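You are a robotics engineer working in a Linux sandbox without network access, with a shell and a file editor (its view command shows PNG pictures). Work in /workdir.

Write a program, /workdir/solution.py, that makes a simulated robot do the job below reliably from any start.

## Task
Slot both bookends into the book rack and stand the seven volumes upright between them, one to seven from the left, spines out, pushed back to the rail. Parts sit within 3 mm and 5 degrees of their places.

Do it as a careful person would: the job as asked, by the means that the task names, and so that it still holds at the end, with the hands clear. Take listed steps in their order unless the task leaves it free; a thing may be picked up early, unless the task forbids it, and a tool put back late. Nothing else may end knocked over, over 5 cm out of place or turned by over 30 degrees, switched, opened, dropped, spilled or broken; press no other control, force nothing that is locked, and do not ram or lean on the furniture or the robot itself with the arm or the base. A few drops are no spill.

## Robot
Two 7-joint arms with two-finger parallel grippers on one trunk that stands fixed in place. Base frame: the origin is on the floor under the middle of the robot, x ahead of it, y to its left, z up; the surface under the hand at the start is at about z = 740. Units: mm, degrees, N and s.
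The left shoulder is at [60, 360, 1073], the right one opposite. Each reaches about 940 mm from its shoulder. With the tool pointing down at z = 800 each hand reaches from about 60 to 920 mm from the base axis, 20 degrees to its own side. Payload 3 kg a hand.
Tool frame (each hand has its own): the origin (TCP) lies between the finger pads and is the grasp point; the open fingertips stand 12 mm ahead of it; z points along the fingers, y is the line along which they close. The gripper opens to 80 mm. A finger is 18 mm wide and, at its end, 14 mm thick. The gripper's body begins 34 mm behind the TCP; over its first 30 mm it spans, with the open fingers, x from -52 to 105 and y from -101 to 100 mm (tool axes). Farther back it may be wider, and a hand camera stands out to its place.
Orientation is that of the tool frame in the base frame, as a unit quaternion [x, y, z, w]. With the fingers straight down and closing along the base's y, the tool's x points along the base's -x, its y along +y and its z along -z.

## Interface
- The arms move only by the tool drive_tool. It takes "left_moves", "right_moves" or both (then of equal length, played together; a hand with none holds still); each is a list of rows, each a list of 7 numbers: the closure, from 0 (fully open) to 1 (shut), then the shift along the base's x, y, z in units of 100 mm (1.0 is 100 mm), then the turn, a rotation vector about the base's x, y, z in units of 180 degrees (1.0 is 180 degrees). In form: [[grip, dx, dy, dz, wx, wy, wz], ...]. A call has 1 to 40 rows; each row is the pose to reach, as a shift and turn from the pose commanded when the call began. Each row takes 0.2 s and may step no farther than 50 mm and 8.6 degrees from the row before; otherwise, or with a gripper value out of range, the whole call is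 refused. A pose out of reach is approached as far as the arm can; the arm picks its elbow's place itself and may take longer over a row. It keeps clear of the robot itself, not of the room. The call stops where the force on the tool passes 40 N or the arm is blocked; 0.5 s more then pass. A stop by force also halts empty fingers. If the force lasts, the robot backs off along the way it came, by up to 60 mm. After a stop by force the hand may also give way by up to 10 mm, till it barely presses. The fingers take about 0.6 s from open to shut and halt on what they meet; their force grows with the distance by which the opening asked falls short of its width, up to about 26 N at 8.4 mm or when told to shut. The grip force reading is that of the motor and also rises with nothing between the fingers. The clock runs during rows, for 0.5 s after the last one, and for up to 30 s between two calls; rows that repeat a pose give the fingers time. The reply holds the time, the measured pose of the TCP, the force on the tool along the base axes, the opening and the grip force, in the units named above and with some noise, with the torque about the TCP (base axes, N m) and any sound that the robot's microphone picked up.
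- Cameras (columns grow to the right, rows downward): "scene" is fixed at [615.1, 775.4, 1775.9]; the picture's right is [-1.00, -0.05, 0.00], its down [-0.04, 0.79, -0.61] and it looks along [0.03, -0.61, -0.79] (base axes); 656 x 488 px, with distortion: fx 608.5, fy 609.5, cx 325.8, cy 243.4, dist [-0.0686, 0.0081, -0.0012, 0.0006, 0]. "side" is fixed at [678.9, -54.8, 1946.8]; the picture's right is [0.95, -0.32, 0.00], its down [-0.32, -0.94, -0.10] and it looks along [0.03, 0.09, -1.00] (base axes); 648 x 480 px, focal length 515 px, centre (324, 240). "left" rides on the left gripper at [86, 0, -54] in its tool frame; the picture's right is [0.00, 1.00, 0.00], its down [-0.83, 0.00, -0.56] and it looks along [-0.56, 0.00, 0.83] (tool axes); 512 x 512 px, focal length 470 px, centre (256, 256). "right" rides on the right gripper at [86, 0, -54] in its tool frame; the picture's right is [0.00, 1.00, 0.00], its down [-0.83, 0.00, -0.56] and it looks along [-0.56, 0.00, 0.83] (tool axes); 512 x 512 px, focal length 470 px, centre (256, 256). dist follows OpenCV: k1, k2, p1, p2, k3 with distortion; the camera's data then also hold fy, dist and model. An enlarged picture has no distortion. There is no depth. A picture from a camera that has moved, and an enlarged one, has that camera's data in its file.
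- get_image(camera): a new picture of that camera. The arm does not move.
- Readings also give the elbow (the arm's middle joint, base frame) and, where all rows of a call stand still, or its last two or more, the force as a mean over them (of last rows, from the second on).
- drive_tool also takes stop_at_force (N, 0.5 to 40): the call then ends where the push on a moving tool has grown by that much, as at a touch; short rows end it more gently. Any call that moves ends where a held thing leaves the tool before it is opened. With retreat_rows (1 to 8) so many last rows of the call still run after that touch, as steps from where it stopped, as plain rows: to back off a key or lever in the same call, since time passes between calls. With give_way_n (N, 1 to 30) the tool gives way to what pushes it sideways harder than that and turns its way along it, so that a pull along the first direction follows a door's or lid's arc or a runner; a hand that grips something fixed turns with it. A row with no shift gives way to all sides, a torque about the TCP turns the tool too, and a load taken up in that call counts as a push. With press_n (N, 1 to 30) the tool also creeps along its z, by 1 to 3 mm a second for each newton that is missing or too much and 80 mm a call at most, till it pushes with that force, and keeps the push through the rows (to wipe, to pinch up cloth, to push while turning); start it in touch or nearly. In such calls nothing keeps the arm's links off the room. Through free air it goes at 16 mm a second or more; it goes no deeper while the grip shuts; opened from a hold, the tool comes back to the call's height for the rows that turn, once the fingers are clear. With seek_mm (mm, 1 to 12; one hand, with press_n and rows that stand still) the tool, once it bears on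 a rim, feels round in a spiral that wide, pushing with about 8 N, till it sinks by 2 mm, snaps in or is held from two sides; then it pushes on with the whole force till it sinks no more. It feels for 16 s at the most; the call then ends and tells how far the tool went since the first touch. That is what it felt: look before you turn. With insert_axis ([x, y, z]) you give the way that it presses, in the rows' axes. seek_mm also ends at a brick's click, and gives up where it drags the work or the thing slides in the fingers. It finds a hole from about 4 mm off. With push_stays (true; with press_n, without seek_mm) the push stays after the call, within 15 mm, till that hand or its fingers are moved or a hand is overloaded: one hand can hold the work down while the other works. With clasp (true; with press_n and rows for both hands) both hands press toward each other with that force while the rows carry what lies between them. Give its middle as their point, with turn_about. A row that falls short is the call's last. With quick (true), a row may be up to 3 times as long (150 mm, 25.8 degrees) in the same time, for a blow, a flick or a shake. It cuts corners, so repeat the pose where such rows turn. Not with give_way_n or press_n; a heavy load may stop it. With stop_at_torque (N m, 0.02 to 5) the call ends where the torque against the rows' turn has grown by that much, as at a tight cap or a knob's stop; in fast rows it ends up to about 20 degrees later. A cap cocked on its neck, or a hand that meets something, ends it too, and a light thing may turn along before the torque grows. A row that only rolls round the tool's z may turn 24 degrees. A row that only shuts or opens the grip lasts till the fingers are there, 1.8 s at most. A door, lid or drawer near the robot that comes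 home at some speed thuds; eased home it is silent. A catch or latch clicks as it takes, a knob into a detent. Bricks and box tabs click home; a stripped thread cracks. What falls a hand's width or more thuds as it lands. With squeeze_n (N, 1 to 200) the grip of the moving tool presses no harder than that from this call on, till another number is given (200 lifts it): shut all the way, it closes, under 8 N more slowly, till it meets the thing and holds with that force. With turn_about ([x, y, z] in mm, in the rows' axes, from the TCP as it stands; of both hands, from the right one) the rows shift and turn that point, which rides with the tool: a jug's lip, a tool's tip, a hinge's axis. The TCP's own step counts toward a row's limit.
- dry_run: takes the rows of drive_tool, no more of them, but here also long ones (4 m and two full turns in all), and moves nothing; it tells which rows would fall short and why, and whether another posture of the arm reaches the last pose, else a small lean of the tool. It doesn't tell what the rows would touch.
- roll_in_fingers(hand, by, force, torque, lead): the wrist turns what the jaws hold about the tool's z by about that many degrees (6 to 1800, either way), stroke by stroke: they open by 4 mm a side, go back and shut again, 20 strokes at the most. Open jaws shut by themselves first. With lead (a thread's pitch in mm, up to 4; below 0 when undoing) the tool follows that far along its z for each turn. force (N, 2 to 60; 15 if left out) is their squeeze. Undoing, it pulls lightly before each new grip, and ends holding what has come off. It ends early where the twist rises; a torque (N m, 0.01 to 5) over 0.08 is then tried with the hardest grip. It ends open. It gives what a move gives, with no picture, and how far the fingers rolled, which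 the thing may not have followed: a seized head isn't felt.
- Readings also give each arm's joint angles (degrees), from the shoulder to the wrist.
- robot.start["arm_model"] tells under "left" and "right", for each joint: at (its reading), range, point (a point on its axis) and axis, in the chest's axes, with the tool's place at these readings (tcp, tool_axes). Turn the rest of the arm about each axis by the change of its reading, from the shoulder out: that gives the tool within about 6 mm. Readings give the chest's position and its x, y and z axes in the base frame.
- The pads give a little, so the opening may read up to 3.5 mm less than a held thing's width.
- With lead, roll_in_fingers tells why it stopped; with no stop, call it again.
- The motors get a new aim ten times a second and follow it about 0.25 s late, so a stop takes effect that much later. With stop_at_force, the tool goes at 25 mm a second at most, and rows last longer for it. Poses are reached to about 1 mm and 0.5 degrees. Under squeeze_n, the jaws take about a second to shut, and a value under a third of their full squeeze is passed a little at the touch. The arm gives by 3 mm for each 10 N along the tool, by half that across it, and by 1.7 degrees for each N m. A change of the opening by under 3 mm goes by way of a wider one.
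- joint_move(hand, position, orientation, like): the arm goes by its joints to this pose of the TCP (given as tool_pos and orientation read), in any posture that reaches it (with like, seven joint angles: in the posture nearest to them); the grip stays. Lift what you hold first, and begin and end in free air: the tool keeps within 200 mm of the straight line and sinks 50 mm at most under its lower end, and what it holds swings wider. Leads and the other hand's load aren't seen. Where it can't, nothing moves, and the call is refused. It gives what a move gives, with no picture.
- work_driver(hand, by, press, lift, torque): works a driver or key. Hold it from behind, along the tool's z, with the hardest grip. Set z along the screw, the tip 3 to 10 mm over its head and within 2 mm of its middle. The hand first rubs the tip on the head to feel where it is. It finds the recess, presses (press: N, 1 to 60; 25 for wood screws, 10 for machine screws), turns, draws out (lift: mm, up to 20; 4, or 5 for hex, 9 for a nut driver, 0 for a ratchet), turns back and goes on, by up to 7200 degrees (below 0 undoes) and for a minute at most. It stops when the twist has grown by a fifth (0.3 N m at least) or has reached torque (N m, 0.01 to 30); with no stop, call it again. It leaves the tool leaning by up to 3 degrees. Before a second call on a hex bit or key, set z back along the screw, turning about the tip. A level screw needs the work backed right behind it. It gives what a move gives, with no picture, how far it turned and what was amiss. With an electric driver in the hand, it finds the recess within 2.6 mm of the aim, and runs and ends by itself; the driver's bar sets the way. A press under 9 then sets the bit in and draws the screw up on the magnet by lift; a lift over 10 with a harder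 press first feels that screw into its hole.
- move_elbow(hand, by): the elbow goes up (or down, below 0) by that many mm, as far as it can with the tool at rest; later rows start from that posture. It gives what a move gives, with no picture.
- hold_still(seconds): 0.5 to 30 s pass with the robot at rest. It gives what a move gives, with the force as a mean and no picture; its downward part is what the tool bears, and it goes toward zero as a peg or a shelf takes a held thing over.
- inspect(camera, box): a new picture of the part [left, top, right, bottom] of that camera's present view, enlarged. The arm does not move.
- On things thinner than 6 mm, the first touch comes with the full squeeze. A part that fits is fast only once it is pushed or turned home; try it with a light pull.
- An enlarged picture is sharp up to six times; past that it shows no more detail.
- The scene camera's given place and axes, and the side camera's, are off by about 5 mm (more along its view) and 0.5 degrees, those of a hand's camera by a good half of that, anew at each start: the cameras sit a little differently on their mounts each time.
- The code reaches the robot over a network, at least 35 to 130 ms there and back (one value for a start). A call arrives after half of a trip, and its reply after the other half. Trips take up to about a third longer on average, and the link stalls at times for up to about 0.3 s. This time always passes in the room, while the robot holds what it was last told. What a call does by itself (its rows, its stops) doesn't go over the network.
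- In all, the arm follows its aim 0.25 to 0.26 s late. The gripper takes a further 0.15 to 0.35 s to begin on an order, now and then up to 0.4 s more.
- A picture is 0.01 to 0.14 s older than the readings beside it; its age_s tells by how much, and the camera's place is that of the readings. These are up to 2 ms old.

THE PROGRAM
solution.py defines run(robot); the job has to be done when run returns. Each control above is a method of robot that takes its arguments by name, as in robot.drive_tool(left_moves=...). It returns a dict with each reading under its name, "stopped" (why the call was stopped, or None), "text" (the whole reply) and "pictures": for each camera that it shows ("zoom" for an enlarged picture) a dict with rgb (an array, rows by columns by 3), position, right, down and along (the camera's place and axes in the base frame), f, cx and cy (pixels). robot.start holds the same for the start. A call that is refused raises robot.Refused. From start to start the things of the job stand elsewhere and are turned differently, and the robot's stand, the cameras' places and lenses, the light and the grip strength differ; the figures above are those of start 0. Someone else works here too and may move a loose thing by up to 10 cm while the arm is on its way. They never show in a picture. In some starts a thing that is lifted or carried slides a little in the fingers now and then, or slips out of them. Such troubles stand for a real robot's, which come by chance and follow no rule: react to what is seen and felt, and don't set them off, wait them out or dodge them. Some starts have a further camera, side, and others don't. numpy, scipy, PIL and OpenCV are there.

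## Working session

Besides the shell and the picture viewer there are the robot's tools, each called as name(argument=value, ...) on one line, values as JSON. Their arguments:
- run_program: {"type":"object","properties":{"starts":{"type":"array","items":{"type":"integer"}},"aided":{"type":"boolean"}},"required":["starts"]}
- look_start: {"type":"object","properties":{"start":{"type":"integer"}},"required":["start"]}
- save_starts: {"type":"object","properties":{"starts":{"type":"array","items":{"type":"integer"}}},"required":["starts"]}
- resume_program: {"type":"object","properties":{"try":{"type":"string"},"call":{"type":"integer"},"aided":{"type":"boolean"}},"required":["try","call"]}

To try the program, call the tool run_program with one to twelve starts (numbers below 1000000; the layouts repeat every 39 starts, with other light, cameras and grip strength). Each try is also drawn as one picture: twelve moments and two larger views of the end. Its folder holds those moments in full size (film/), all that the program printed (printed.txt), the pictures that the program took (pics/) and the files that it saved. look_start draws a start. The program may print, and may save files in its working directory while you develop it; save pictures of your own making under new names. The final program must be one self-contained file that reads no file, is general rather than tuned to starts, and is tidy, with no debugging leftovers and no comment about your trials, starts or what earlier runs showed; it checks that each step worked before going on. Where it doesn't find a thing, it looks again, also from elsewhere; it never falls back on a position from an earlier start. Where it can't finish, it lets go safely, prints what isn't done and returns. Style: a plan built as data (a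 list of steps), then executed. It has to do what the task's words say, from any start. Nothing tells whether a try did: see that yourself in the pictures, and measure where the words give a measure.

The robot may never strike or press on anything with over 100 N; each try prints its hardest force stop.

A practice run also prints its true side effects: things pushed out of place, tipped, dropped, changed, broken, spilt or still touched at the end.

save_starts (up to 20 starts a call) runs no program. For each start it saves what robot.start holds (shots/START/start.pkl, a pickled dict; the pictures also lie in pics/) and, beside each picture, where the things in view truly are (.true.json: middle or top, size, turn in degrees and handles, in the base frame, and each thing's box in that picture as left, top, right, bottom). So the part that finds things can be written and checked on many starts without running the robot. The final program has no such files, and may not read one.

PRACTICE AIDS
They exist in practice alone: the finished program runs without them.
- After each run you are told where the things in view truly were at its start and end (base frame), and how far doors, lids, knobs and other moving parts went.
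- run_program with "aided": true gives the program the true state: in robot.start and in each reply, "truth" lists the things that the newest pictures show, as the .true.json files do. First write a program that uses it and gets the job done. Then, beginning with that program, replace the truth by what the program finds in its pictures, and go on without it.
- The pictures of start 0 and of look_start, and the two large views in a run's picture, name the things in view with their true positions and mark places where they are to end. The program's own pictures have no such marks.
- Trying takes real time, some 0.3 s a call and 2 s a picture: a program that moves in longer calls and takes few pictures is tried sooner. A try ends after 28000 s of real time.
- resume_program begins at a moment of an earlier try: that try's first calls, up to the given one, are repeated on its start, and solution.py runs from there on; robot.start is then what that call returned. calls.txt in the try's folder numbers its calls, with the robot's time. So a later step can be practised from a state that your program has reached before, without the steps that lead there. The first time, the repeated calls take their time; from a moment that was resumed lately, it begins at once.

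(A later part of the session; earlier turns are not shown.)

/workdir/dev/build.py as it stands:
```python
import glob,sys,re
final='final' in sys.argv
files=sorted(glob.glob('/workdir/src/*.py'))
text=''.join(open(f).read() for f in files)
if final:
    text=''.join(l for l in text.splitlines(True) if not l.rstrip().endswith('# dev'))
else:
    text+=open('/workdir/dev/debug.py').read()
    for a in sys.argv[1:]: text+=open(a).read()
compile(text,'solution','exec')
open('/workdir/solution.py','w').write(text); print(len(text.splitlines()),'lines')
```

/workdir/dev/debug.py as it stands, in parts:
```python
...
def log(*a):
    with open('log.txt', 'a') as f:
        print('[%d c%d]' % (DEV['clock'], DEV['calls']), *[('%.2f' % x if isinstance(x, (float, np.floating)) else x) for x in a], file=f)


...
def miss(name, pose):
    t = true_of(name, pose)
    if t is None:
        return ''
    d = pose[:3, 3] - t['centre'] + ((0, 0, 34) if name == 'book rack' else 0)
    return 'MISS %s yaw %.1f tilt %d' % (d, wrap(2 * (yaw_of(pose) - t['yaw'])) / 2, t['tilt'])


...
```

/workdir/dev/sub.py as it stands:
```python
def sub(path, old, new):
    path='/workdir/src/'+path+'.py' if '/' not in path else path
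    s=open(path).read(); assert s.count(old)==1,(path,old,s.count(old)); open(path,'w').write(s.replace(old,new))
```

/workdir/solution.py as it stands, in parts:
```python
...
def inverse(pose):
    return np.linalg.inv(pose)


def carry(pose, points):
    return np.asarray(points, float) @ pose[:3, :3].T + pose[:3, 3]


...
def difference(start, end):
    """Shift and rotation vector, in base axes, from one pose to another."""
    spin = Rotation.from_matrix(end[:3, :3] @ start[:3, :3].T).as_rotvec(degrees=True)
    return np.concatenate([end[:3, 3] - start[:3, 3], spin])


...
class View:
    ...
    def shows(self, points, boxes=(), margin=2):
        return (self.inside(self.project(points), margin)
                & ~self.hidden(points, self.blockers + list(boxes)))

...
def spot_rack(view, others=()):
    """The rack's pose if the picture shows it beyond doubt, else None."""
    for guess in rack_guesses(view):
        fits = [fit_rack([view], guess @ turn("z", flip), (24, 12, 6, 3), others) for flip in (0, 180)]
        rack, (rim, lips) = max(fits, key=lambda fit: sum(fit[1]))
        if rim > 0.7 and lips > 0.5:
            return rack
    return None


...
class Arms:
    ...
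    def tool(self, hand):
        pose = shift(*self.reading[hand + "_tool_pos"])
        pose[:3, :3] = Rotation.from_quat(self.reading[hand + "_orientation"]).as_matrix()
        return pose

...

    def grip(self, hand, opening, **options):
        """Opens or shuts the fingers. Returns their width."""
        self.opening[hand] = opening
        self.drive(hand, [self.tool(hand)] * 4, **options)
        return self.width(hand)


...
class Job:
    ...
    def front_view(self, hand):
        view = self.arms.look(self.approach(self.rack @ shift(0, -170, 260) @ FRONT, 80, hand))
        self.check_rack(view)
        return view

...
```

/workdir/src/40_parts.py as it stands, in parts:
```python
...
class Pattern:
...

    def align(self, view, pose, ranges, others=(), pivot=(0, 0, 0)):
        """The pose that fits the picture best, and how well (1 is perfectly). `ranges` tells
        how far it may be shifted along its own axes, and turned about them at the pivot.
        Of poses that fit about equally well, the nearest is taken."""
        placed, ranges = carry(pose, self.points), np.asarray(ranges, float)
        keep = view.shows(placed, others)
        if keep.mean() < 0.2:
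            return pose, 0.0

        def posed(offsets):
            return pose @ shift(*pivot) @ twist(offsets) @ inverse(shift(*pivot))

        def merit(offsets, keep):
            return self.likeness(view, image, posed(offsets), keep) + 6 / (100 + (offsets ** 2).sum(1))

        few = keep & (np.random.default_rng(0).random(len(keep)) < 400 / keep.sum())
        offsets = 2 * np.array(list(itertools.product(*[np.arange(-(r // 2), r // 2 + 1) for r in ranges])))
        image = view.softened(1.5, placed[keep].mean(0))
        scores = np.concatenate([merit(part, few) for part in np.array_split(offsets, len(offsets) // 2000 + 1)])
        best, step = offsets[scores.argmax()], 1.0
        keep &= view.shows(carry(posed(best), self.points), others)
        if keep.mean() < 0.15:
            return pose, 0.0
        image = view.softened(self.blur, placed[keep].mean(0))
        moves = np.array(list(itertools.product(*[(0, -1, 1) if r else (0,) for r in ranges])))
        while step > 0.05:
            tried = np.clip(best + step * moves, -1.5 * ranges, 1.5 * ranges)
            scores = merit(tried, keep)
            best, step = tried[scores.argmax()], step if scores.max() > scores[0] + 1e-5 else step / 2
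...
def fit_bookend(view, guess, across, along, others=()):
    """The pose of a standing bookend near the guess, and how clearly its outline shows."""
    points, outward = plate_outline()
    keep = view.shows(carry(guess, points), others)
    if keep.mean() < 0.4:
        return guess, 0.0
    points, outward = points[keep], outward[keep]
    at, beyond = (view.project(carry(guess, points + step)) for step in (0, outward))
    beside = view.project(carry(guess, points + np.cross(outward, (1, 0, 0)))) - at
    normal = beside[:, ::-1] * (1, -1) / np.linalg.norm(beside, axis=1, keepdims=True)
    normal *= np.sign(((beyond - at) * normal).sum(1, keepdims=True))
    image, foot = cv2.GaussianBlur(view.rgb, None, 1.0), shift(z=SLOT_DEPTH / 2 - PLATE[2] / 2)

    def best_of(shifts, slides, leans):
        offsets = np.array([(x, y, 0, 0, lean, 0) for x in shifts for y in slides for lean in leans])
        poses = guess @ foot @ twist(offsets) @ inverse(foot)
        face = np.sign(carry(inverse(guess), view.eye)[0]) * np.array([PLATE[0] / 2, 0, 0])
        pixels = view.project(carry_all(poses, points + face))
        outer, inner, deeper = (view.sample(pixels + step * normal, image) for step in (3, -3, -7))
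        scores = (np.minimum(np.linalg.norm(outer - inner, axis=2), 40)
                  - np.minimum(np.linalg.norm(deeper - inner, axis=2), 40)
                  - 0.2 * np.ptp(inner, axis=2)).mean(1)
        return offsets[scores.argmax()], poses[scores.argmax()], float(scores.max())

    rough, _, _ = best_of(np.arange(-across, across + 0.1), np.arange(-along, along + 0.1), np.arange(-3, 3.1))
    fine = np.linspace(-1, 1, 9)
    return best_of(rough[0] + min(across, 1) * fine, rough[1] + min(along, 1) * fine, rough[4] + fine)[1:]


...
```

```bash
cd /workdir && grep -n "\.grip(.*=\|\.align(\|fit_bookend(\|spot_rack(" src/*.py | cut -c1-170
```

```text
src/30_rack.py:87:def spot_rack(view, others=()):
src/40_parts.py:117:                book, score = spines[number].align(view, poses[rough[number].argmax()], (2, 0, 4, 0, 4, 0))
src/40_parts.py:146:def fit_bookend(view, guess, across, along, others=()):
src/70_job.py:98:            rack = spot_rack(view)
src/70_job.py:158:                    plate, score = fit_bookend(self.arms.look(hand), guess, 12, 12)
src/70_job.py:292:            book, score = sketched_spine(number, 1).align(view, place, (50, 0, 30, 0, 4, 0))
src/70_job.py:310:        book, score = sketched_spine(number, 1).align(view, self.stored[number], (10, 0, 10, 0, 4, 0))
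src/70_job.py:311:        best = max(sketched_spine(other, 1).align(view, book, (1, 0, 1, 0, 0, 0))[1] for other in THICKNESS)
src/70_job.py:317:            _, score = self.spines[number].align(self.arms.look(hand), book, (3, 2, 3, 0, 0, 0))
src/70_job.py:329:        book, score = spine.align(view, tool @ inverse(grip), (1.9, 26, 26, 30, 0, 0), pivot=grip[:3, 3])
src/70_job.py:371:        plate, score = fit_bookend(self.front_view(hand), self.rack @ self.placed[hand], 3, 3)
src/70_job.py:519:        book, score = self.spines[number].align(view, place, (4, 8, 0, 0, 2, 0), pivot=FOOT)
```

```bash
cd /workdir && python - <<'E'
exec(open('dev/sub.py').read())
sub('30_rack','def spot_rack(view, others=()):','def spot_rack(view):')
sub('30_rack','(24, 12, 6, 3), others) for flip','(24, 12, 6, 3)) for flip')
sub('40_parts','def fit_bookend(view, guess, across, along, others=()):','def fit_bookend(view, guess, across, along):')
sub('40_parts','keep = view.shows(carry(guess, points), others)','keep = view.shows(carry(guess, points))')
sub('40_parts','ranges, others=(), pivot','ranges, pivot')
sub('40_parts','keep = view.shows(placed, others)','keep = view.shows(placed)')
sub('40_parts','self.points), others)','self.points))')
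sub('60_arms','def grip(self, hand, opening, **options):','def grip(self, hand, opening):')
sub('60_arms','[self.tool(hand)] * 4, **options)','[self.tool(hand)] * 4)')
sub('70_job','''        plate, score = fit_bookend(self.front_view(hand), self.rack @ self.placed[hand], 3, 3)
        log("  slotted", score, difference(self.placed[hand], inverse(self.rack) @ plate)[[0, 1, 4]], miss("slot-in bookend", plate))  # dev
''','''        _, score = fit_bookend(self.front_view(hand), self.rack @ self.placed[hand], 3, 3)
        log("  slotted", score)  # dev
''')
E
grep -n "others" src/40_parts.py; python dev/build.py && cp solution.py dev/sol_027.py
```

```text
1613 lines
```

run_program(starts=[240,241,242,243,244,245,246,247,248,249,250,251])

```text
start 240: the program ran to its end; ended at 1222 s after 573 calls; force stops 0; side effects: none; picture: runs/027_start240/film.png
truly, at the start (base frame, mm): book rack middle [825.0, 20.0, 774.0], turned -1.0 degrees; slot-in bookend middle [686.0, 316.0, 830.0], turned -79.0 degrees; teal volume middle [695.0, 266.0, 800.0], turned -79.0 degrees; orange volume middle [705.0, 218.0, 800.0], turned -79.0 degrees; purple volume middle [714.0, 170.0, 800.0], turned -79.0 degrees; yellow volume middle [678.0, -109.0, 800.0], turned -100.0 degrees; blue volume middle [670.0, -157.0, 800.0], turned -100.0 degrees; red volume middle [662.0, -206.0, 800.0], turned -100.0 degrees; green volume middle [654.0, -254.0, 800.0], turned -100.0 degrees; slot-in bookend middle [646.0, -304.0, 830.0], turned -100.0 degrees; small book holder middle [700.0, 242.0, 755.0], turned -79.0 degrees; long book holder middle [662.0, -206.0, 755.0], turned -100.0 degrees
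truly, at the end (base frame, mm): book rack middle [580.0, 23.0, 774.0], turned -125.0 degrees; slot-in bookend middle [627.0, 91.0, 830.0], turned -125.0 degrees; teal volume middle [568.0, 5.0, 843.0], turned -125.0 degrees; orange volume middle [609.0, 62.0, 843.0], turned -125.0 degrees; purple volume middle [542.0, -33.0, 843.0], turned -125.0 degrees; yellow volume middle [595.0, 43.0, 843.0], turned -125.0 degrees; blue volume middle [556.0, -14.0, 843.0], turned -125.0 degrees; red volume middle [621.0, 79.0, 843.0], turned -125.0 degrees; green volume middle [582.0, 24.0, 843.0], turned -125.0 degrees; slot-in bookend middle [532.0, -46.0, 830.0], turned -125.0 degrees
truly, parts that move: open book front half turns from 0 (shut) to 190 (open) degrees: 200.8 at the start, 200.8 to 200.8 on the way, 200.8 at the end; open book front binding turns from -3 (shut) to 46 (open) degrees: 40.6 at the start, 40.6 to 40.6 on the way, 40.6 at the end; workbook cover turns from 0 (shut) to 175 (open) degrees: -0 at the start, -0 to -0 on the way, -0 at the end; open book back binding turns from -3 (shut) to 46 (open) degrees: 40.6 at the start, 40.6 to 40.6 on the way, 40.6 at the end; psychology book cover turns from 0 (shut) to 175 (open) degrees: -0 at the start, -0 to -0 on the way, -0 at the end; bookkeeping textbook cover turns from 0 (shut) to 175 (open) degrees: -0 at the start, -0 to -0 on the way, -0 at the end
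Done.

start 241: the program ran to its end; ended at 1142 s after 555 calls; force stops 0; side effects: none; picture: runs/027_start241/film.png
truly, at the start (base frame, mm): book rack middle [757.0, 9.0, 774.0], turned -92.0 degrees; slot-in bookend middle [681.0, 329.0, 830.0], turned -87.0 degrees; teal volume middle [684.0, 279.0, 800.0], turned -87.0 degrees; orange volume middle [687.0, 230.0, 800.0], turned -87.0 degrees; purple volume middle [689.0, 181.0, 800.0], turned -87.0 degrees; yellow volume middle [592.0, -199.0, 800.0], turned -81.0 degrees; blue volume middle [600.0, -247.0, 800.0], turned -81.0 degrees; red volume middle [608.0, -295.0, 800.0], turned -81.0 degrees; green volume middle [616.0, -344.0, 800.0], turned -81.0 degrees; slot-in bookend middle [624.0, -394.0, 830.0], turned -81.0 degrees; long book holder middle [608.0, -295.0, 755.0], turned -81.0 degrees; small book holder middle [685.0, 254.0, 755.0], turned -87.0 degrees; book card middle [800.0, -305.0, 740.0]; ink pad middle [830.0, -450.0, 748.0], turned -90.0 degrees; rubber stamp middle [800.0, -550.0, 779.0], turned -82.0 degrees
truly, at the end (base frame, mm): book rack middle [757.0, 9.0, 774.0], turned -92.0 degrees; slot-in bookend middle [759.0, 93.0, 830.0], turned -92.0 degrees; teal volume middle [757.0, -13.0, 843.0], turned -92.0 degrees; orange volume middle [759.0, 57.0, 843.0], turned -91.0 degrees; purple volume middle [756.0, -58.0, 843.0], turned -92.0 degrees; yellow volume middle [758.0, 34.0, 843.0], turned -91.0 degrees; blue volume middle [757.0, -34.0, 843.0], turned -91.0 degrees; red volume middle [760.0, 79.0, 843.0], turned -92.0 degrees; green volume middle [758.0, 11.0, 843.0], turned -92.0 degrees; slot-in bookend middle [754.0, -75.0,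 830.0], turned -92.0 degrees; long book holder middle [608.0, -295.0, 755.0], turned -81.0 degrees
truly, parts that move: open book front half turns from 0 (shut) to 190 (open) degrees: 200.8 at the start, 200.8 to 200.8 on the way, 200.8 at the end; workbook cover turns from 0 (shut) to 175 (open) degrees: -0 at the start, -0 to -0 on the way, -0 at the end; open book front binding turns from -3 (shut) to 46 (open) degrees: 40.6 at the start, 40.6 to 40.6 on the way, 40.6 at the end; essay book cover turns from 0 (shut) to 175 (open) degrees: -0 at the start, -0 to -0 on the way, -0 at the end; geography book cover turns from 0 (shut) to 175 (open) degrees: -0 at the start, -0 to -0 on the way, -0 at the end; open book back binding turns from -3 (shut) to 46 (open) degrees: 40.6 at the start, 40.6 to 40.6 on the way, 40.6 at the end; psychology book cover turns from 0 (shut) to 175 (open) degrees: -0 at the start, -0 to -0 on the way, -0 at the end; bookkeeping textbook cover turns from 0 (shut) to 175 (open) degrees: -0 at the start, -0 to -0 on the way, -0 at the end
Done.

start 242: the program ran to its end; ended at 1168 s after 525 calls; force stops 0; side effects: none; picture: runs/027_start242/film.png
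truly, at the start (base frame, mm): book rack middle [760.0, 68.0, 774.0], turned 150.0 degrees; slot-in bookend middle [777.0, 395.0, 830.0], turned -76.0 degrees; teal volume middle [789.0, 346.0, 800.0], turned -76.0 degrees; orange volume middle [801.0, 298.0, 800.0], turned -76.0 degrees; purple volume middle [813.0, 251.0, 800.0], turned -76.0 degrees; yellow volume middle [752.0, -121.0, 800.0], turned -107.0 degrees; blue volume middle [738.0, -168.0, 800.0], turned -107.0 degrees; red volume middle [724.0, -215.0, 800.0], turned -107.0 degrees; green volume middle [709.0, -261.0, 800.0], turned -107.0 degrees; slot-in bookend middle [694.0, -310.0, 830.0], turned -107.0 degrees; long book holder middle [724.0, -215.0, 755.0], turned -107.0 degrees; book card middle [900.0, -205.0, 740.0]; ink pad middle [930.0, -350.0, 748.0], turned -90.0 degrees; rubber stamp middle [900.0, -450.0, 779.0], turned -82.0 degrees
truly, at the end (base frame, mm): book rack middle [667.0, 69.0, 774.0], turned -81.0 degrees; slot-in bookend middle [654.0, 151.0, 830.0], turned -81.0 degrees; teal volume middle [672.0, 47.0, 843.0], turned -80.0 degrees; orange volume middle [661.0, 117.0, 843.0], turned -81.0 degrees; purple volume middle [679.0, 4.0, 843.0], turned -81.0 degrees; yellow volume middle [664.0, 95.0, 843.0], turned -81.0 degrees; blue volume middle [675.0, 26.0, 843.0], turned -81.0 degrees; red volume middle [657.0, 138.0, 843.0], turned -81.0 degrees; green volume middle [668.0, 71.0, 843.0], turned -81.0 degrees; slot-in bookend middle [680.0, -12.0, 830.0], turned -81.0 degrees
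truly, parts that move: open book front half turns from 0 (shut) to 190 (open) degrees: 200.8 at the start, 200.8 to 200.8 on the way, 200.8 at the end; workbook cover turns from 0 (shut) to 175 (open) degrees: -0 at the start, -0 to -0 on the way, -0 at the end; geography book cover turns from 0 (shut) to 175 (open) degrees: -0 at the start, -0 to -0 on the way, -0 at the end; teal textbook cover turns from 0 (shut) to 175 (open) degrees: -0 at the start, -0 to -0 on the way, -0 at the end; open book front binding turns from -3 (shut) to 46 (open) degrees: 40.6 at the start, 40.6 to 40.6 on the way, 40.6 at the end
Done.

start 243: the program ran to its end; ended at 1140 s after 568 calls; force stops 0; side effects: none; picture: runs/027_start243/film.png
truly, at the start (base frame, mm): book rack middle [616.0, 15.0, 774.0], turned 135.0 degrees; slot-in bookend middle [545.0, 380.0, 830.0], turned -89.0 degrees; teal volume middle [546.0, 329.0, 800.0], turned -89.0 degrees; orange volume middle [547.0, 280.0, 800.0], turned -89.0 degrees; purple volume middle [548.0, 231.0, 800.0], turned -89.0 degrees; yellow volume middle [502.0, -185.0, 800.0], turned -82.0 degrees; blue volume middle [508.0, -233.0, 800.0], turned -82.0 degrees; red volume middle [515.0, -282.0, 800.0], turned -82.0 degrees; green volume middle [521.0, -331.0, 800.0], turned -82.0 degrees; slot-in bookend middle [528.0, -381.0, 830.0], turned -82.0 degrees; long book holder middle [515.0, -282.0, 755.0], turned -82.0 degrees; book card middle [700.0, -255.0, 740.0]; small book holder middle [546.0, 304.0, 755.0], turned -89.0 degrees; ink pad middle [730.0, -400.0, 748.0], turned -90.0 degrees; book card middle [810.0, -245.0, 740.0]; rubber stamp middle [700.0, -500.0, 779.0], turned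 -82.0 degrees
truly, at the end (base frame, mm): book rack middle [620.0, 16.0, 774.0], turned -90.0 degrees; slot-in bookend middle [619.0, 98.0, 830.0], turned -90.0 degrees; teal volume middle [621.0, -5.0, 843.0], turned -90.0 degrees; orange volume middle [621.0, 66.0, 843.0], turned -90.0 degrees; purple volume middle [622.0, -49.0, 843.0], turned -90.0 degrees; yellow volume middle [621.0, 43.0, 843.0], turned -90.0 degrees; blue volume middle [621.0, -26.0, 843.0], turned -90.0 degrees; red volume middle [621.0, 86.0, 843.0], turned -90.0 degrees; green volume middle [621.0, 17.0, 843.0], turned -90.0 degrees; slot-in bookend middle [621.0, -68.0, 830.0], turned -90.0 degrees; long book holder middle [515.0, -281.0, 755.0], turned -82.0 degrees; small book holder middle [546.0, 305.0, 755.0], turned -89.0 degrees
truly, parts that move: bookkeeping textbook cover turns from 0 (shut) to 175 (open) degrees: -0 at the start, -0 to -0 on the way, -0 at the end; psychology book cover turns from 0 (shut) to 175 (open) degrees: -0 at the start, -0 to -0 on the way, -0 at the end; essay book cover turns from 0 (shut) to 175 (open) degrees: -0 at the start, -0 to -0 on the way, -0 at the end; open book front half turns from 0 (shut) to 190 (open) degrees: 200.8 at the start, 200.8 to 200.8 on the way, 200.8 at the end; open book front binding turns from -3 (shut) to 46 (open) degrees: 40.6 at the start, 40.6 to 40.6 on the way, 40.6 at the end; open book back binding turns from -3 (shut) to 46 (open) degrees: 40.6 at the start, 40.6 to 40.6 on the way, 40.6 at the end; workbook cover turns from 0 (shut) to 175 (open) degrees: -0 at the start, -0 to -0 on the way, -0 at the end
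Done.

start 244: the program ran to its end; ended at 1115 s after 499 calls; force stops 0; side effects: none; picture: runs/027_start244/film.png
truly, at the start (base frame, mm): book rack middle [716.0, -89.0, 774.0], turned -123.0 degrees; slot-in bookend middle [544.0, 264.0, 830.0], turned -78.0 degrees; teal volume middle [555.0, 215.0, 800.0], turned -78.0 degrees; orange volume middle [565.0, 167.0, 800.0], turned -78.0 degrees; purple volume middle [575.0, 119.0, 800.0], turned -78.0 degrees; yellow volume middle [592.0, -297.0, 800.0], turned -109.0 degrees; blue volume middle [576.0, -343.0, 800.0], turned -109.0 degrees; red volume middle [560.0, -390.0, 800.0], turned -109.0 degrees; green volume middle [545.0, -436.0, 800.0], turned -109.0 degrees; slot-in bookend middle [528.0, -484.0, 830.0], turned -109.0 degrees; small book holder middle [560.0, 191.0, 755.0], turned -78.0 degrees; long book holder middle [560.0, -390.0, 755.0], turned -109.0 degrees; book card middle [750.0, -355.0, 740.0]
truly, at the end (base frame, mm): book rack middle [691.0, -63.0, 774.0], turned -100.0 degrees; slot-in bookend middle [707.0, 18.0, 830.0], turned -100.0 degrees; teal volume middle [688.0, -86.0, 843.0], turned -100.0 degrees; orange volume middle [701.0, -16.0, 843.0], turned -101.0 degrees; purple volume middle [680.0, -129.0, 843.0], turned -100.0 degrees; yellow volume middle [697.0, -39.0, 843.0], turned -100.0 degrees; blue volume middle [684.0, -107.0, 843.0], turned -100.0 degrees; red volume middle [705.0, 5.0, 843.0], turned -100.0 degrees; green volume middle [692.0, -63.0, 843.0], turned -100.0 degrees; slot-in bookend middle [675.0, -146.0, 830.0], turned -100.0 degrees; long book holder middle [560.0, -390.0, 755.0], turned -109.0 degrees
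truly, parts that move: workbook cover turns from 0 (shut) to 175 (open) degrees: -0 at the start, -0 to -0 on the way, -0 at the end; open book back binding turns from -3 (shut) to 46 (open) degrees: 40.6 at the start, 40.6 to 40.6 on the way, 40.6 at the end; dictionary cover turns from 0 (shut) to 175 (open) degrees: -0 at the start, -0 to -0 on the way, -0 at the end; psychology book cover turns from 0 (shut) to 175 (open) degrees: -0 at the start, -0 to -0 on the way, -0 at the end; bookkeeping textbook cover turns from 0 (shut) to 175 (open) degrees: -0 at the start, -0 to -0 on the way, -0 at the end; essay book cover turns from 0 (shut) to 175 (open) degrees: -0 at the start, -0 to -0 on the way, -0 at the end; open book front binding turns from -3 (shut) to 46 (open) degrees: 40.6 at the start, 40.6 to 40.6 on the way, 40.6 at the end; open book front half turns from 0 (shut) to 190 (open) degrees: 200.8 at the start, 200.8 to 200.8 on the way, 200.8 at the end
Done.

start 245: the program ran to its end; ended at 1200 s after 569 calls; force stops 0; side effects: none; picture: runs/027_start245/film.png
truly, at the start (base frame, mm): book rack middle [813.0, -40.0, 774.0], turned 152.0 degrees; slot-in bookend middle [766.0, 286.0, 830.0], turned -89.0 degrees; teal volume middle [767.0, 235.0, 800.0], turned -89.0 degrees; orange volume middle [767.0, 186.0, 800.0], turned -89.0 degrees; purple volume middle [768.0, 137.0, 800.0], turned -89.0 degrees; yellow volume middle [789.0, -279.0, 800.0], turned -89.0 degrees; blue volume middle [789.0, -328.0, 800.0], turned -89.0 degrees; red volume middle [790.0, -377.0, 800.0], turned -89.0 degrees; green volume middle [790.0, -426.0, 800.0], turned -89.0 degrees; slot-in bookend middle [791.0, -477.0, 830.0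], turned -89.0 degrees; small book holder middle [767.0, 211.0, 755.0], turned -89.0 degrees; long book holder middle [790.0, -377.0, 755.0], turned -89.0 degrees; book card middle [950.0, -355.0, 740.0]
truly, at the end (base frame, mm): book rack middle [719.0, -66.0, 774.0], turned -105.0 degrees; slot-in bookend middle [740.0, 14.0, 830.0], turned -105.0 degrees; teal volume middle [714.0, -89.0, 843.0], turned -105.0 degrees; orange volume middle [732.0, -21.0, 843.0], turned -105.0 degrees; purple volume middle [703.0, -131.0, 843.0], turned -105.0 degrees; yellow volume middle [727.0, -43.0, 843.0], turned -105.0 degrees; blue volume middle [709.0, -109.0, 843.0], turned -105.0 degrees; red volume middle [738.0, 0.0, 843.0], turned -105.0 degrees; green volume middle [720.0, -67.0, 843.0], turned -105.0 degrees; slot-in bookend middle [698.0, -146.0, 830.0], turned -105.0 degrees
Done.

start 246: the program ran to its end; ended at 1373 s after 635 calls; force stops 0; side effects: none; picture: runs/027_start246/film.png
truly, at the start (base frame, mm): book rack middle [841.0, 40.0, 774.0], turned -115.0 degrees; slot-in bookend middle [679.0, 384.0, 830.0], turned -98.0 degrees; teal volume middle [672.0, 334.0, 800.0], turned -98.0 degrees; orange volume middle [665.0, 285.0, 800.0], turned -98.0 degrees; purple volume middle [658.0, 237.0, 800.0], turned -98.0 degrees; yellow volume middle [686.0, -169.0, 800.0], turned -102.0 degrees; blue volume middle [676.0, -217.0, 800.0], turned -102.0 degrees; red volume middle [667.0, -265.0, 800.0], turned -102.0 degrees; green volume middle [657.0, -313.0, 800.0], turned -102.0 degrees; slot-in bookend middle [647.0, -363.0, 830.0], turned -102.0 degrees; small book holder middle [669.0, 310.0, 755.0], turned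 -98.0 degrees; long book holder middle [667.0, -265.0, 755.0], turned -102.0 degrees; book card middle [850.0, -255.0, 740.0]; ink pad middle [880.0, -400.0, 748.0], turned -90.0 degrees; book card middle [960.0, -245.0, 740.0]
truly, at the end (base frame, mm): book rack middle [662.0, 34.0, 774.0], turned -96.0 degrees; slot-in bookend middle [670.0, 117.0, 830.0], turned -96.0 degrees; teal volume middle [660.0, 12.0, 843.0], turned -96.0 degrees; orange volume middle [668.0, 83.0, 843.0], turned -96.0 degrees; purple volume middle [656.0, -32.0, 843.0], turned -96.0 degrees; yellow volume middle [665.0, 60.0, 843.0], turned -96.0 degrees; blue volume middle [658.0, -9.0, 843.0], turned -96.0 degrees; red volume middle [670.0, 103.0, 843.0], turned -96.0 degrees; green volume middle [663.0, 36.0, 843.0], turned -96.0 degrees; slot-in bookend middle [652.0, -48.0, 830.0], turned -96.0 degrees
truly, parts that move: workbook cover turns from 0 (shut) to 175 (open) degrees: -0 at the start, -0 to -0 on the way, -0 at the end; open book back binding turns from -3 (shut) to 46 (open) degrees: 40.6 at the start, 40.6 to 40.6 on the way, 40.6 at the end; dictionary cover turns from 0 (shut) to 175 (open) degrees: -0 at the start, -0 to -0 on the way, -0 at the end; psychology book cover turns from 0 (shut) to 175 (open) degrees: -0 at the start, -0 to -0 on the way, -0 at the end; bookkeeping textbook cover turns from 0 (shut) to 175 (open) degrees: -0 at the start, -0 to -0 on the way, -0 at the end; essay book cover turns from 0 (shut) to 175 (open) degrees: -0 at the start, -0 to -0 on the way, -0 at the end; open book front half turns from 0 (shut) to 190 (open) degrees: 200.8 at the start, 200.8 to 200.8 on the way, 200.8 at the end; teal textbook cover turns from 0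 (shut) to 175 (open) degrees: -0 at the start, -0 to -0 on the way, -0 at the end
Done.

start 247: the program ran to its end; ended at 1088 s after 514 calls; force stops 0; side effects: none; picture: runs/027_start247/film.png
truly, at the start (base frame, mm): book rack middle [751.0, 82.0, 774.0], turned -43.0 degrees; slot-in bookend middle [635.0, 422.0, 830.0], turned -75.0 degrees; teal volume middle [648.0, 373.0, 800.0], turned -75.0 degrees; orange volume middle [661.0, 325.0, 800.0], turned -75.0 degrees; purple volume middle [674.0, 278.0, 800.0], turned -75.0 degrees; yellow volume middle [562.0, -138.0, 800.0], turned -89.0 degrees; blue volume middle [563.0, -187.0, 800.0], turned -89.0 degrees; red volume middle [564.0, -236.0, 800.0], turned -89.0 degrees; green volume middle [564.0, -285.0, 800.0], turned -89.0 degrees; slot-in bookend middle [565.0, -336.0, 830.0], turned -89.0 degrees; long book holder middle [564.0, -236.0, 755.0], turned -89.0 degrees; book card middle [750.0, -205.0, 740.0]; ink pad middle [780.0, -350.0, 748.0], turned -90.0 degrees; small book holder middle [655.0, 349.0, 755.0], turned -75.0 degrees; rubber stamp middle [750.0, -450.0, 779.0], turned -82.0 degrees; book card middle [860.0, -195.0, 740.0]
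truly, at the end (base frame, mm): book rack middle [711.0, 44.0, 774.0], turned -80.0 degrees; slot-in bookend middle [696.0, 125.0, 830.0], turned -80.0 degrees; teal volume middle [716.0, 23.0, 843.0], turned -80.0 degrees; orange volume middle [703.0, 92.0, 843.0], turned -80.0 degrees; purple volume middle [724.0, -22.0, 843.0], turned -79.0 degrees; yellow volume middle [707.0, 69.0, 843.0], turned -80.0 degrees; blue volume middle [720.0, 1.0, 843.0], turned -80.0 degrees; red volume middle [700.0, 113.0, 843.0], turned -80.0 degrees; green volume middle [712.0, 45.0, 843.0], turned -80.0 degrees; slot-in bookend middle [726.0, -39.0, 830.0], turned -80.0 degrees; long book holder middle [564.0, -236.0, 755.0], turned -89.0 degrees; small book holder middle [655.0, 349.0, 755.0], turned -75.0 degrees
truly, parts that move: open book front half turns from 0 (shut) to 190 (open) degrees: 200.8 at the start, 200.8 to 200.8 on the way, 200.8 at the end; open book front binding turns from -3 (shut) to 46 (open) degrees: 40.6 at the start, 40.6 to 40.6 on the way, 40.6 at the end; workbook cover turns from 0 (shut) to 175 (open) degrees: -0 at the start, -0 to -0 on the way, -0 at the end; open book back binding turns from -3 (shut) to 46 (open) degrees: 40.6 at the start, 40.6 to 40.6 on the way, 40.6 at the end; essay book cover turns from 0 (shut) to 175 (open) degrees: -0 at the start, -0 to -0 on the way, -0 at the end; psychology book cover turns from 0 (shut) to 175 (open) degrees: -0 at the start, -0 to -0 on the way, -0 at the end; dictionary cover turns from 0 (shut) to 175 (open) degrees: -0 at the start, -0 to -0 on the way, -0 at the end; bookkeeping textbook cover turns from 0 (shut) to 175 (open) degrees: -0 at the start, -0 to -0 on the way, -0 at the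 end
Done.

start 248: the program ran to its end; ended at 1684 s after 781 calls; force stops 0; side effects: none; picture: runs/027_start248/film.png
truly, at the start (base frame, mm): book rack middle [871.0, -127.0, 774.0], turned -90.0 degrees; slot-in bookend middle [689.0, 137.0, 830.0], turned -106.0 degrees; teal volume middle [675.0, 88.0, 800.0], turned -106.0 degrees; orange volume middle [662.0, 41.0, 800.0], turned -106.0 degrees; purple volume middle [648.0, -7.0, 800.0], turned -106.0 degrees; yellow volume middle [660.0, -295.0, 800.0], turned -78.0 degrees; blue volume middle [671.0, -343.0, 800.0], turned -78.0 degrees; red volume middle [682.0, -391.0, 800.0], turned -78.0 degrees; green volume middle [692.0, -439.0, 800.0], turned -78.0 degrees; slot-in bookend middle [703.0, -489.0, 830.0], turned -78.0 degrees
truly, at the end (base frame, mm): book rack middle [582.0, -159.0, 774.0], turned -75.0 degrees; slot-in bookend middle [559.0, -79.0, 830.0], turned -75.0 degrees; teal volume middle [589.0, -180.0, 843.0], turned -75.0 degrees; orange volume middle [570.0, -112.0, 843.0], turned -75.0 degrees; purple volume middle [601.0, -224.0, 843.0], turned -75.0 degrees; yellow volume middle [576.0, -135.0, 843.0], turned -75.0 degrees; blue volume middle [594.0, -202.0, 843.0], turned -75.0 degrees; red volume middle [565.0, -92.0, 843.0], turned -75.0 degrees; green volume middle [583.0, -158.0, 843.0], turned -75.0 degrees; slot-in bookend middle [604.0, -241.0, 830.0], turned -75.0 degrees
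truly, parts that move: open book front half turns from 0 (shut) to 190 (open) degrees: 200.8 at the start, 200.8 to 200.8 on the way, 200.8 at the end; teal textbook cover turns from 0 (shut) to 175 (open) degrees: -0 at the start, -0 to -0 on the way, -0 at the end; workbook cover turns from 0 (shut) to 175 (open) degrees: -0 at the start, -0 to -0 on the way, -0 at the end; open book front binding turns from -3 (shut) to 46 (open) degrees: 40.6 at the start, 40.6 to 40.6 on the way, 40.6 at the end; essay book cover turns from 0 (shut) to 175 (open) degrees: -0 at the start, -0 to -0 on the way, -0 at the end; psychology book cover turns from 0 (shut) to 175 (open) degrees: -0 at the start, -0 to -0 on the way, -0 at the end; bookkeeping textbook cover turns from 0 (shut) to 175 (open) degrees: -0 at the start, -0 to -0 on the way, -0 at the end
stand volume 7: the right hand was stopped: stopped in row 7 (right hand): the held thing left the tool; the commanded pose is now the measured one
Done.

start 249: the program ran to its end; ended at 1111 s after 478 calls; force stops 0; side effects: none; picture: runs/027_start249/film.png
truly, at the start (base frame, mm): book rack middle [657.0, -51.0, 774.0], turned -177.0 degrees; slot-in bookend middle [527.0, 265.0, 830.0], turned -85.0 degrees; teal volume middle [532.0, 214.0, 800.0], turned -85.0 degrees; orange volume middle [536.0, 165.0, 800.0], turned -85.0 degrees; purple volume middle [540.0, 116.0, 800.0], turned -85.0 degrees; yellow volume middle [602.0, -271.0, 800.0], turned -113.0 degrees; blue volume middle [582.0, -316.0, 800.0], turned -113.0 degrees; red volume middle [563.0, -361.0, 800.0], turned -113.0 degrees; green volume middle [544.0, -406.0, 800.0], turned -113.0 degrees; slot-in bookend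 middle [523.0, -453.0, 830.0], turned -113.0 degrees; small book holder middle [534.0, 189.0, 755.0], turned -85.0 degrees; long book holder middle [563.0, -361.0, 755.0], turned -113.0 degrees; book card middle [750.0, -355.0, 740.0]
truly, at the end (base frame, mm): book rack middle [661.0, -59.0, 774.0], turned -91.0 degrees; slot-in bookend middle [663.0, 23.0, 830.0], turned -91.0 degrees; teal volume middle [662.0, -82.0, 843.0], turned -91.0 degrees; orange volume middle [663.0, -11.0, 843.0], turned -91.0 degrees; purple volume middle [661.0, -127.0, 843.0], turned -91.0 degrees; yellow volume middle [663.0, -35.0, 843.0], turned -91.0 degrees; blue volume middle [661.0, -103.0, 843.0], turned -92.0 degrees; red volume middle [664.0, 10.0, 843.0], turned -92.0 degrees; green volume middle [662.0, -59.0, 843.0], turned -91.0 degrees; slot-in bookend middle [659.0, -141.0, 830.0], turned -91.0 degrees; long book holder middle [563.0, -361.0, 755.0], turned -113.0 degrees; small book holder middle [534.0, 189.0, 755.0], turned -85.0 degrees
truly, parts that move: open book front half turns from 0 (shut) to 190 (open) degrees: 200.8 at the start, 200.8 to 200.8 on the way, 200.8 at the end; essay book cover turns from 0 (shut) to 175 (open) degrees: -0 at the start, -0 to -0 on the way, -0 at the end; bookkeeping textbook cover turns from 0 (shut) to 175 (open) degrees: -0 at the start, -0 to -0 on the way, -0 at the end; psychology book cover turns from 0 (shut) to 175 (open) degrees: -0 at the start, -0 to -0 on the way, -0 at the end; open book front binding turns from -3 (shut) to 46 (open) degrees: 40.6 at the start, 40.6 to 40.6 on the way, 40.6 at the end; workbook cover turns from 0 (shut) to 175 (open) degrees: -0 at the start, -0 to -0 on the way, -0 at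 the end
Done.

start 250: the program ran to its end; ended at 1371 s after 670 calls; force stops 0; side effects: none; picture: runs/027_start250/film.png
truly, at the start (base frame, mm): book rack middle [833.0, 83.0, 774.0], turned -108.0 degrees; slot-in bookend middle [792.0, 428.0, 830.0], turned -79.0 degrees; teal volume middle [802.0, 378.0, 800.0], turned -79.0 degrees; orange volume middle [811.0, 330.0, 800.0], turned -79.0 degrees; purple volume middle [821.0, 282.0, 800.0], turned -79.0 degrees; yellow volume middle [675.0, -101.0, 800.0], turned -87.0 degrees; blue volume middle [678.0, -150.0, 800.0], turned -87.0 degrees; red volume middle [680.0, -199.0, 800.0], turned -87.0 degrees; green volume middle [682.0, -248.0, 800.0], turned -87.0 degrees; slot-in bookend middle [684.0, -299.0, 830.0], turned -87.0 degrees; long book holder middle [680.0, -199.0, 755.0], turned -87.0 degrees; book card middle [900.0, -205.0, 740.0]; ink pad middle [930.0, -350.0, 748.0], turned -90.0 degrees; rubber stamp middle [900.0, -450.0, 779.0], turned -82.0 degrees; book card middle [1010.0, -195.0, 740.0]
truly, at the end (base frame, mm): book rack middle [701.0, 64.0, 774.0], turned -85.0 degrees; slot-in bookend middle [693.0, 146.0, 830.0], turned -85.0 degrees; teal volume middle [704.0, 42.0, 843.0], turned -85.0 degrees; orange volume middle [698.0, 114.0, 843.0], turned -85.0 degrees; purple volume middle [708.0, -2.0, 843.0], turned -85.0 degrees; yellow volume middle [700.0, 89.0, 843.0], turned -85.0 degrees; blue volume middle [706.0, 22.0, 843.0], turned -85.0 degrees; red volume middle [696.0, 134.0, 843.0], turned -85.0 degrees; green volume middle [702.0, 65.0, 843.0], turned -85.0 degrees; slot-in bookend middle [709.0, -19.0, 830.0], turned -85.0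 degrees
truly, parts that move: open book front half turns from 0 (shut) to 190 (open) degrees: 200.8 at the start, 200.8 to 200.8 on the way, 200.8 at the end; open book front binding turns from -3 (shut) to 46 (open) degrees: 40.6 at the start, 40.6 to 40.6 on the way, 40.6 at the end; workbook cover turns from 0 (shut) to 175 (open) degrees: -0 at the start, -0 to -0 on the way, -0 at the end; open book back binding turns from -3 (shut) to 46 (open) degrees: 40.6 at the start, 40.6 to 40.6 on the way, 40.6 at the end; psychology book cover turns from 0 (shut) to 175 (open) degrees: -0 at the start, -0 to -0 on the way, -0 at the end; dictionary cover turns from 0 (shut) to 175 (open) degrees: -0 at the start, -0 to -0 on the way, -0 at the end; bookkeeping textbook cover turns from 0 (shut) to 175 (open) degrees: -0 at the start, -0 to -0 on the way, -0 at the end; essay book cover turns from 0 (shut) to 175 (open) degrees: -0 at the start, -0 to -0 on the way, -0 at the end
slot the left bookend: the left bookend does not go into its slot
Done.

start 251: the program ran to its end; ended at 745 s after 361 calls; force stops 0; side effects: none; picture: runs/027_start251/film.png
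truly, at the start (base frame, mm): book rack middle [435.0, -12.0, 774.0], turned -3.0 degrees; slot-in bookend middle [562.0, 308.0, 830.0], turned -120.0 degrees; teal volume middle [537.0, 264.0, 800.0], turned -120.0 degrees; orange volume middle [513.0, 221.0, 800.0], turned -120.0 degrees; purple volume middle [489.0, 178.0, 800.0], turned -120.0 degrees; yellow volume middle [348.0, -206.0, 800.0], turned -98.0 degrees; blue volume middle [342.0, -255.0, 800.0], turned -98.0 degrees; red volume middle [336.0, -303.0, 800.0], turned -98.0 degrees; green volume middle [329.0, -352.0, 800.0], turned -98.0 degrees; slot-in bookend middle [322.0, -402.0, 830.0], turned -98.0 degrees; book card middle [660.0, -295.0, 740.0]; book card middle [550.0, -305.0, 740.0]; highlighter middle [730.0, -410.0, 749.0], turned -70.0 degrees; eraser middle [790.0, -350.0, 746.0], turned -60.0 degrees; open book front half middle [868.0, 149.0, 850.0], turned to 200.8 degrees (shut 0.0, open 190.0); ink pad middle [580.0, -450.0, 748.0], turned -90.0 degrees
truly, at the end (base frame, mm): book rack middle [442.0, -22.0, 774.0], turned -85.0 degrees; slot-in bookend middle [433.0, 62.0, 830.0], turned -85.0 degrees; teal volume middle [537.0, 264.0, 800.0], turned -120.0 degrees; orange volume middle [438.0, 27.0, 843.0], turned -85.0 degrees; purple volume middle [489.0, 178.0, 800.0], turned -120.0 degrees; yellow volume middle [440.0, 3.0, 843.0], turned -85.0 degrees; blue volume middle [342.0, -255.0, 800.0], turned -98.0 degrees; red volume middle [436.0, 48.0, 843.0], turned -85.0 degrees; green volume middle [329.0, -352.0, 800.0], turned -98.0 degrees; slot-in bookend middle [449.0, -102.0, 830.0], turned -85.0 degrees; long book holder middle [336.0, -303.0, 755.0], turned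 -98.0 degrees; rubber stamp middle [550.0, -550.0, 779.0], turned -82.0 degrees; ink pad middle [580.0, -450.0, 748.0], turned -90.0 degrees; book card middle [550.0, -305.0, 740.0]; small book holder middle [525.0, 242.0, 755.0], turned -120.0 degrees; pen middle [560.0, -660.0, 745.0], turned -20.0 degrees
truly, parts that move: open book front half turns from 0 (shut) to 190 (open) degrees: 200.8 at the start, 200.8 to 200.8 on the way, 200.8 at the end; teal textbook cover turns from 0 (shut) to 175 (open) degrees: -0 at the start, -0 to -0 on the way, -0 at the end; open book front binding turns from -3 (shut) to 46 (open) degrees: 40.6 at the start, 40.6 to 40.6 on the way, 40.6 at the end; workbook cover turns from 0 (shut) to 175 (open) degrees: -0 at the start, -0 to -0 on the way, -0 at the end; bookkeeping textbook cover turns from 0 (shut) to 175 (open) degrees: -0 at the start, -0 to -0 on the way, -0 at the end; essay book cover turns from 0 (shut) to 175 (open) degrees: -0 at the start, -0 to -0 on the way, -0 at the end; open book back binding turns from -3 (shut) to 46 (open) degrees: 40.6 at the start, 40.6 to 40.6 on the way, 40.6 at the end; psychology book cover turns from 0 (shut) to 175 (open) degrees: -0 at the start, -0 to -0 on the way, -0 at the end
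stand volume 4: the right hand does not reach [ 329. -350.  877.]
stand volume 4: the right hand does not reach [ 329. -350.  877.]
stand volume 4: the right hand does not reach [ 329. -350.  877.]
Not done: stand volume 4, stand volume 5, stand volume 6, stand volume 7, close up the left end of the row, close up the right end of the row, check the row, take the hands away
```

```bash
cd /workdir && ls runs/027_start251 && tail -22 runs/027_start251/log.txt | cut -c1-200 && grep -n "329\.\|32[0-9]\.[0-9], -35" runs/027_start251/replies.txt | head -12 | cut -c1-220; cat runs/027_start251/printed.txt | head; tail -3 runs/027_start251/calls.txt | cut -c1-300
```

```text
calls.txt
film
film.png
log.txt
pics
printed.txt
replies.txt
solution.py
[545 c251]   again 0.94
[552 c253]   take 3 0 1.31 25.90 [-1.1, -0.1, 3.1] [0.08, 0.21, 0.01]
[568 c260]   hold 0.92 [ 0.2 -1.2  0.9 -0.2] 25.90 
[581 c263]   take 3 0 -0.20 26.20 [-0.8, -0.4, 0.7] [0.01, -0.01, -0.01]
[597 c270]   hold 0.96 [ 0.3  1.4 -0.7  0.6] 26.20 
[597 c270]   rack [-0.2  1.1 -0.4] 1.00 
[624 c281]   down [ 0.1  0.4 -1.2] [-0.5, -0.4, 0.1] [0.04, 0.13, -0.02]
[638 c286]   push 0.16 [-0.4, -0.5, 0.6]
[640 c287]   push 3.12 [0.0, -0.1, 1.2]
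[641 c288]   push -0.31 [-2.8, -0.3, 0.0]
[647 c294]   rack [ 0.5 -0.3  0.5] 0.98 
[647 c294]   stands 3 0.97 [-0.3 -0.1  0.1] 
[647 c294] == stand volume 4
[654 c298] volume 4 0.00 0.89 0.89 [ 0.2  0.3 -0.1] 
[660 c302] TROUBLE the right hand does not reach [ 329. -350.  877.] 
[689 c322] measure 6 [440.7 -21.7 740.  -84.8] 0.95  [-1.7  2.3 -2.   0.  -0.1  0.2] [-0.4  0.8  0.9 -0.1 -0.2 -0.1]
[693 c324] volume 4 0.00 0.90 0.90 [0.2 0.1 0. ] 
[699 c328] TROUBLE the right hand does not reach [ 329. -350.  877.] 
[730 c351] measure 6 [440.5 -21.5 740.  -84.9] 0.96  [-1.7  2.3 -2.   0.  -0.1  0.2] [-0.4  0.8  0.9 -0.1 -0.2 -0.1]
[735 c353] volume 4 0.00 0.89 0.89 [-0.  -0.1  0.1] 
[740 c357] TROUBLE the right hand does not reach [ 329. -350.  877.] 
[740 c358] == let go
5:5 10.4 drive_tool  ('l', 2, [329.6, -37.6, 977.1], 'w', 80.1, 0.1, 'F', [0.5, 0.1, 0.7], 'T', [0.0, 0.0, 0.01]) 
55:55 152.6 drive_tool  ('l', 2, [329.7, -61.9, 977.7], 'w', 79.4, 0.1, 'F', [0.2, 0.1, -1.0], 'T', [0.01, -0.04, 0.02]) 
238:238 525.0 drive_tool  ('r', 4, [329.6, 17.9, 886.8], 'w', 0.0, 32.5, 'F', [-0.2, 0.7, 0.5], 'T', [0.02, -0.01, -0.02]) 
299:299 657.8 drive_tool  ('r', 2, [328.3, -350.1, 965.2], 'w', 25.8, 0.0, 'F', [0.9, -0.3, -0.1], 'T', [-0.02, 0.0, 0.01]) 
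300:300 659.2 drive_tool  ('r', 4, [327.8, -350.2, 926.5], 'w', 25.8, 0.0, 'F', [-0.9, -0.2, -0.4], 'T', [0.02, 0.07, 0.0]) 
301:301 660.0 drive_tool  ('r', 3, [327.7, -350.0, 926.6], 'w', 25.8, 0.1, 'F', [0.2, 0.3, 0.6], 'T', [0.05, -0.03, -0.01]) 
302:302 660.9 drive_tool  ('r', 3, [327.7, -350.0, 926.6], 'w', 25.8, 0.0, 'F', [0.3, 0.0, 0.5], 'T', [0.02, 0.03, 0.01]) 
309:309 671.1 drive_tool  ('l', 2, [329.2, -62.6, 977.4], 'w', 80.1, 0.1, 'F', [0.4, -0.5, -0.5], 'T', [-0.01, -0.01, 0.01]) 
317:317 684.1 drive_tool  ('r', 13, [329.5, 19.0, 977.3], 'w', 79.8, 0.0, 'F', [-0.5, -0.2, 0.3], 'T', [0.01, -0.02, 0.01]) 
325:325 696.6 drive_tool  ('r', 2, [329.6, -348.6, 965.6], 'w', 26.0, 0.1, 'F', [0.3, -0.6, 0.2], 'T', [0.02, 0.0, -0.02]) 
338:338 712.9 drive_tool  ('l', 14, [329.4, -61.3, 978.6], 'w', 80.1, 0.1, 'F', [0.2, -0.4, 0.1], 'T', [0.06, 0.0, -0.01]) 
346:346 725.7 drive_tool  ('r', 13, [329.7, 17.5, 978.0], 'w', 80.2, 0.0, 'F', [-0.2, -0.6, -0.9], 'T', [0.03, -0.03, -0.02]) 
stand volume 4: the right hand does not reach [ 329. -350.  877.]
stand volume 4: the right hand does not reach [ 329. -350.  877.]
stand volume 4: the right hand does not reach [ 329. -350.  877.]
Not done: stand volume 4, stand volume 5, stand volume 6, stand volume 7, close up the left end of the row, close up the right end of the row, check the row, take the hands away
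359 741.9 s drive_tool
360 743.7 s drive_tool
361 745.3 s move_elbow
```

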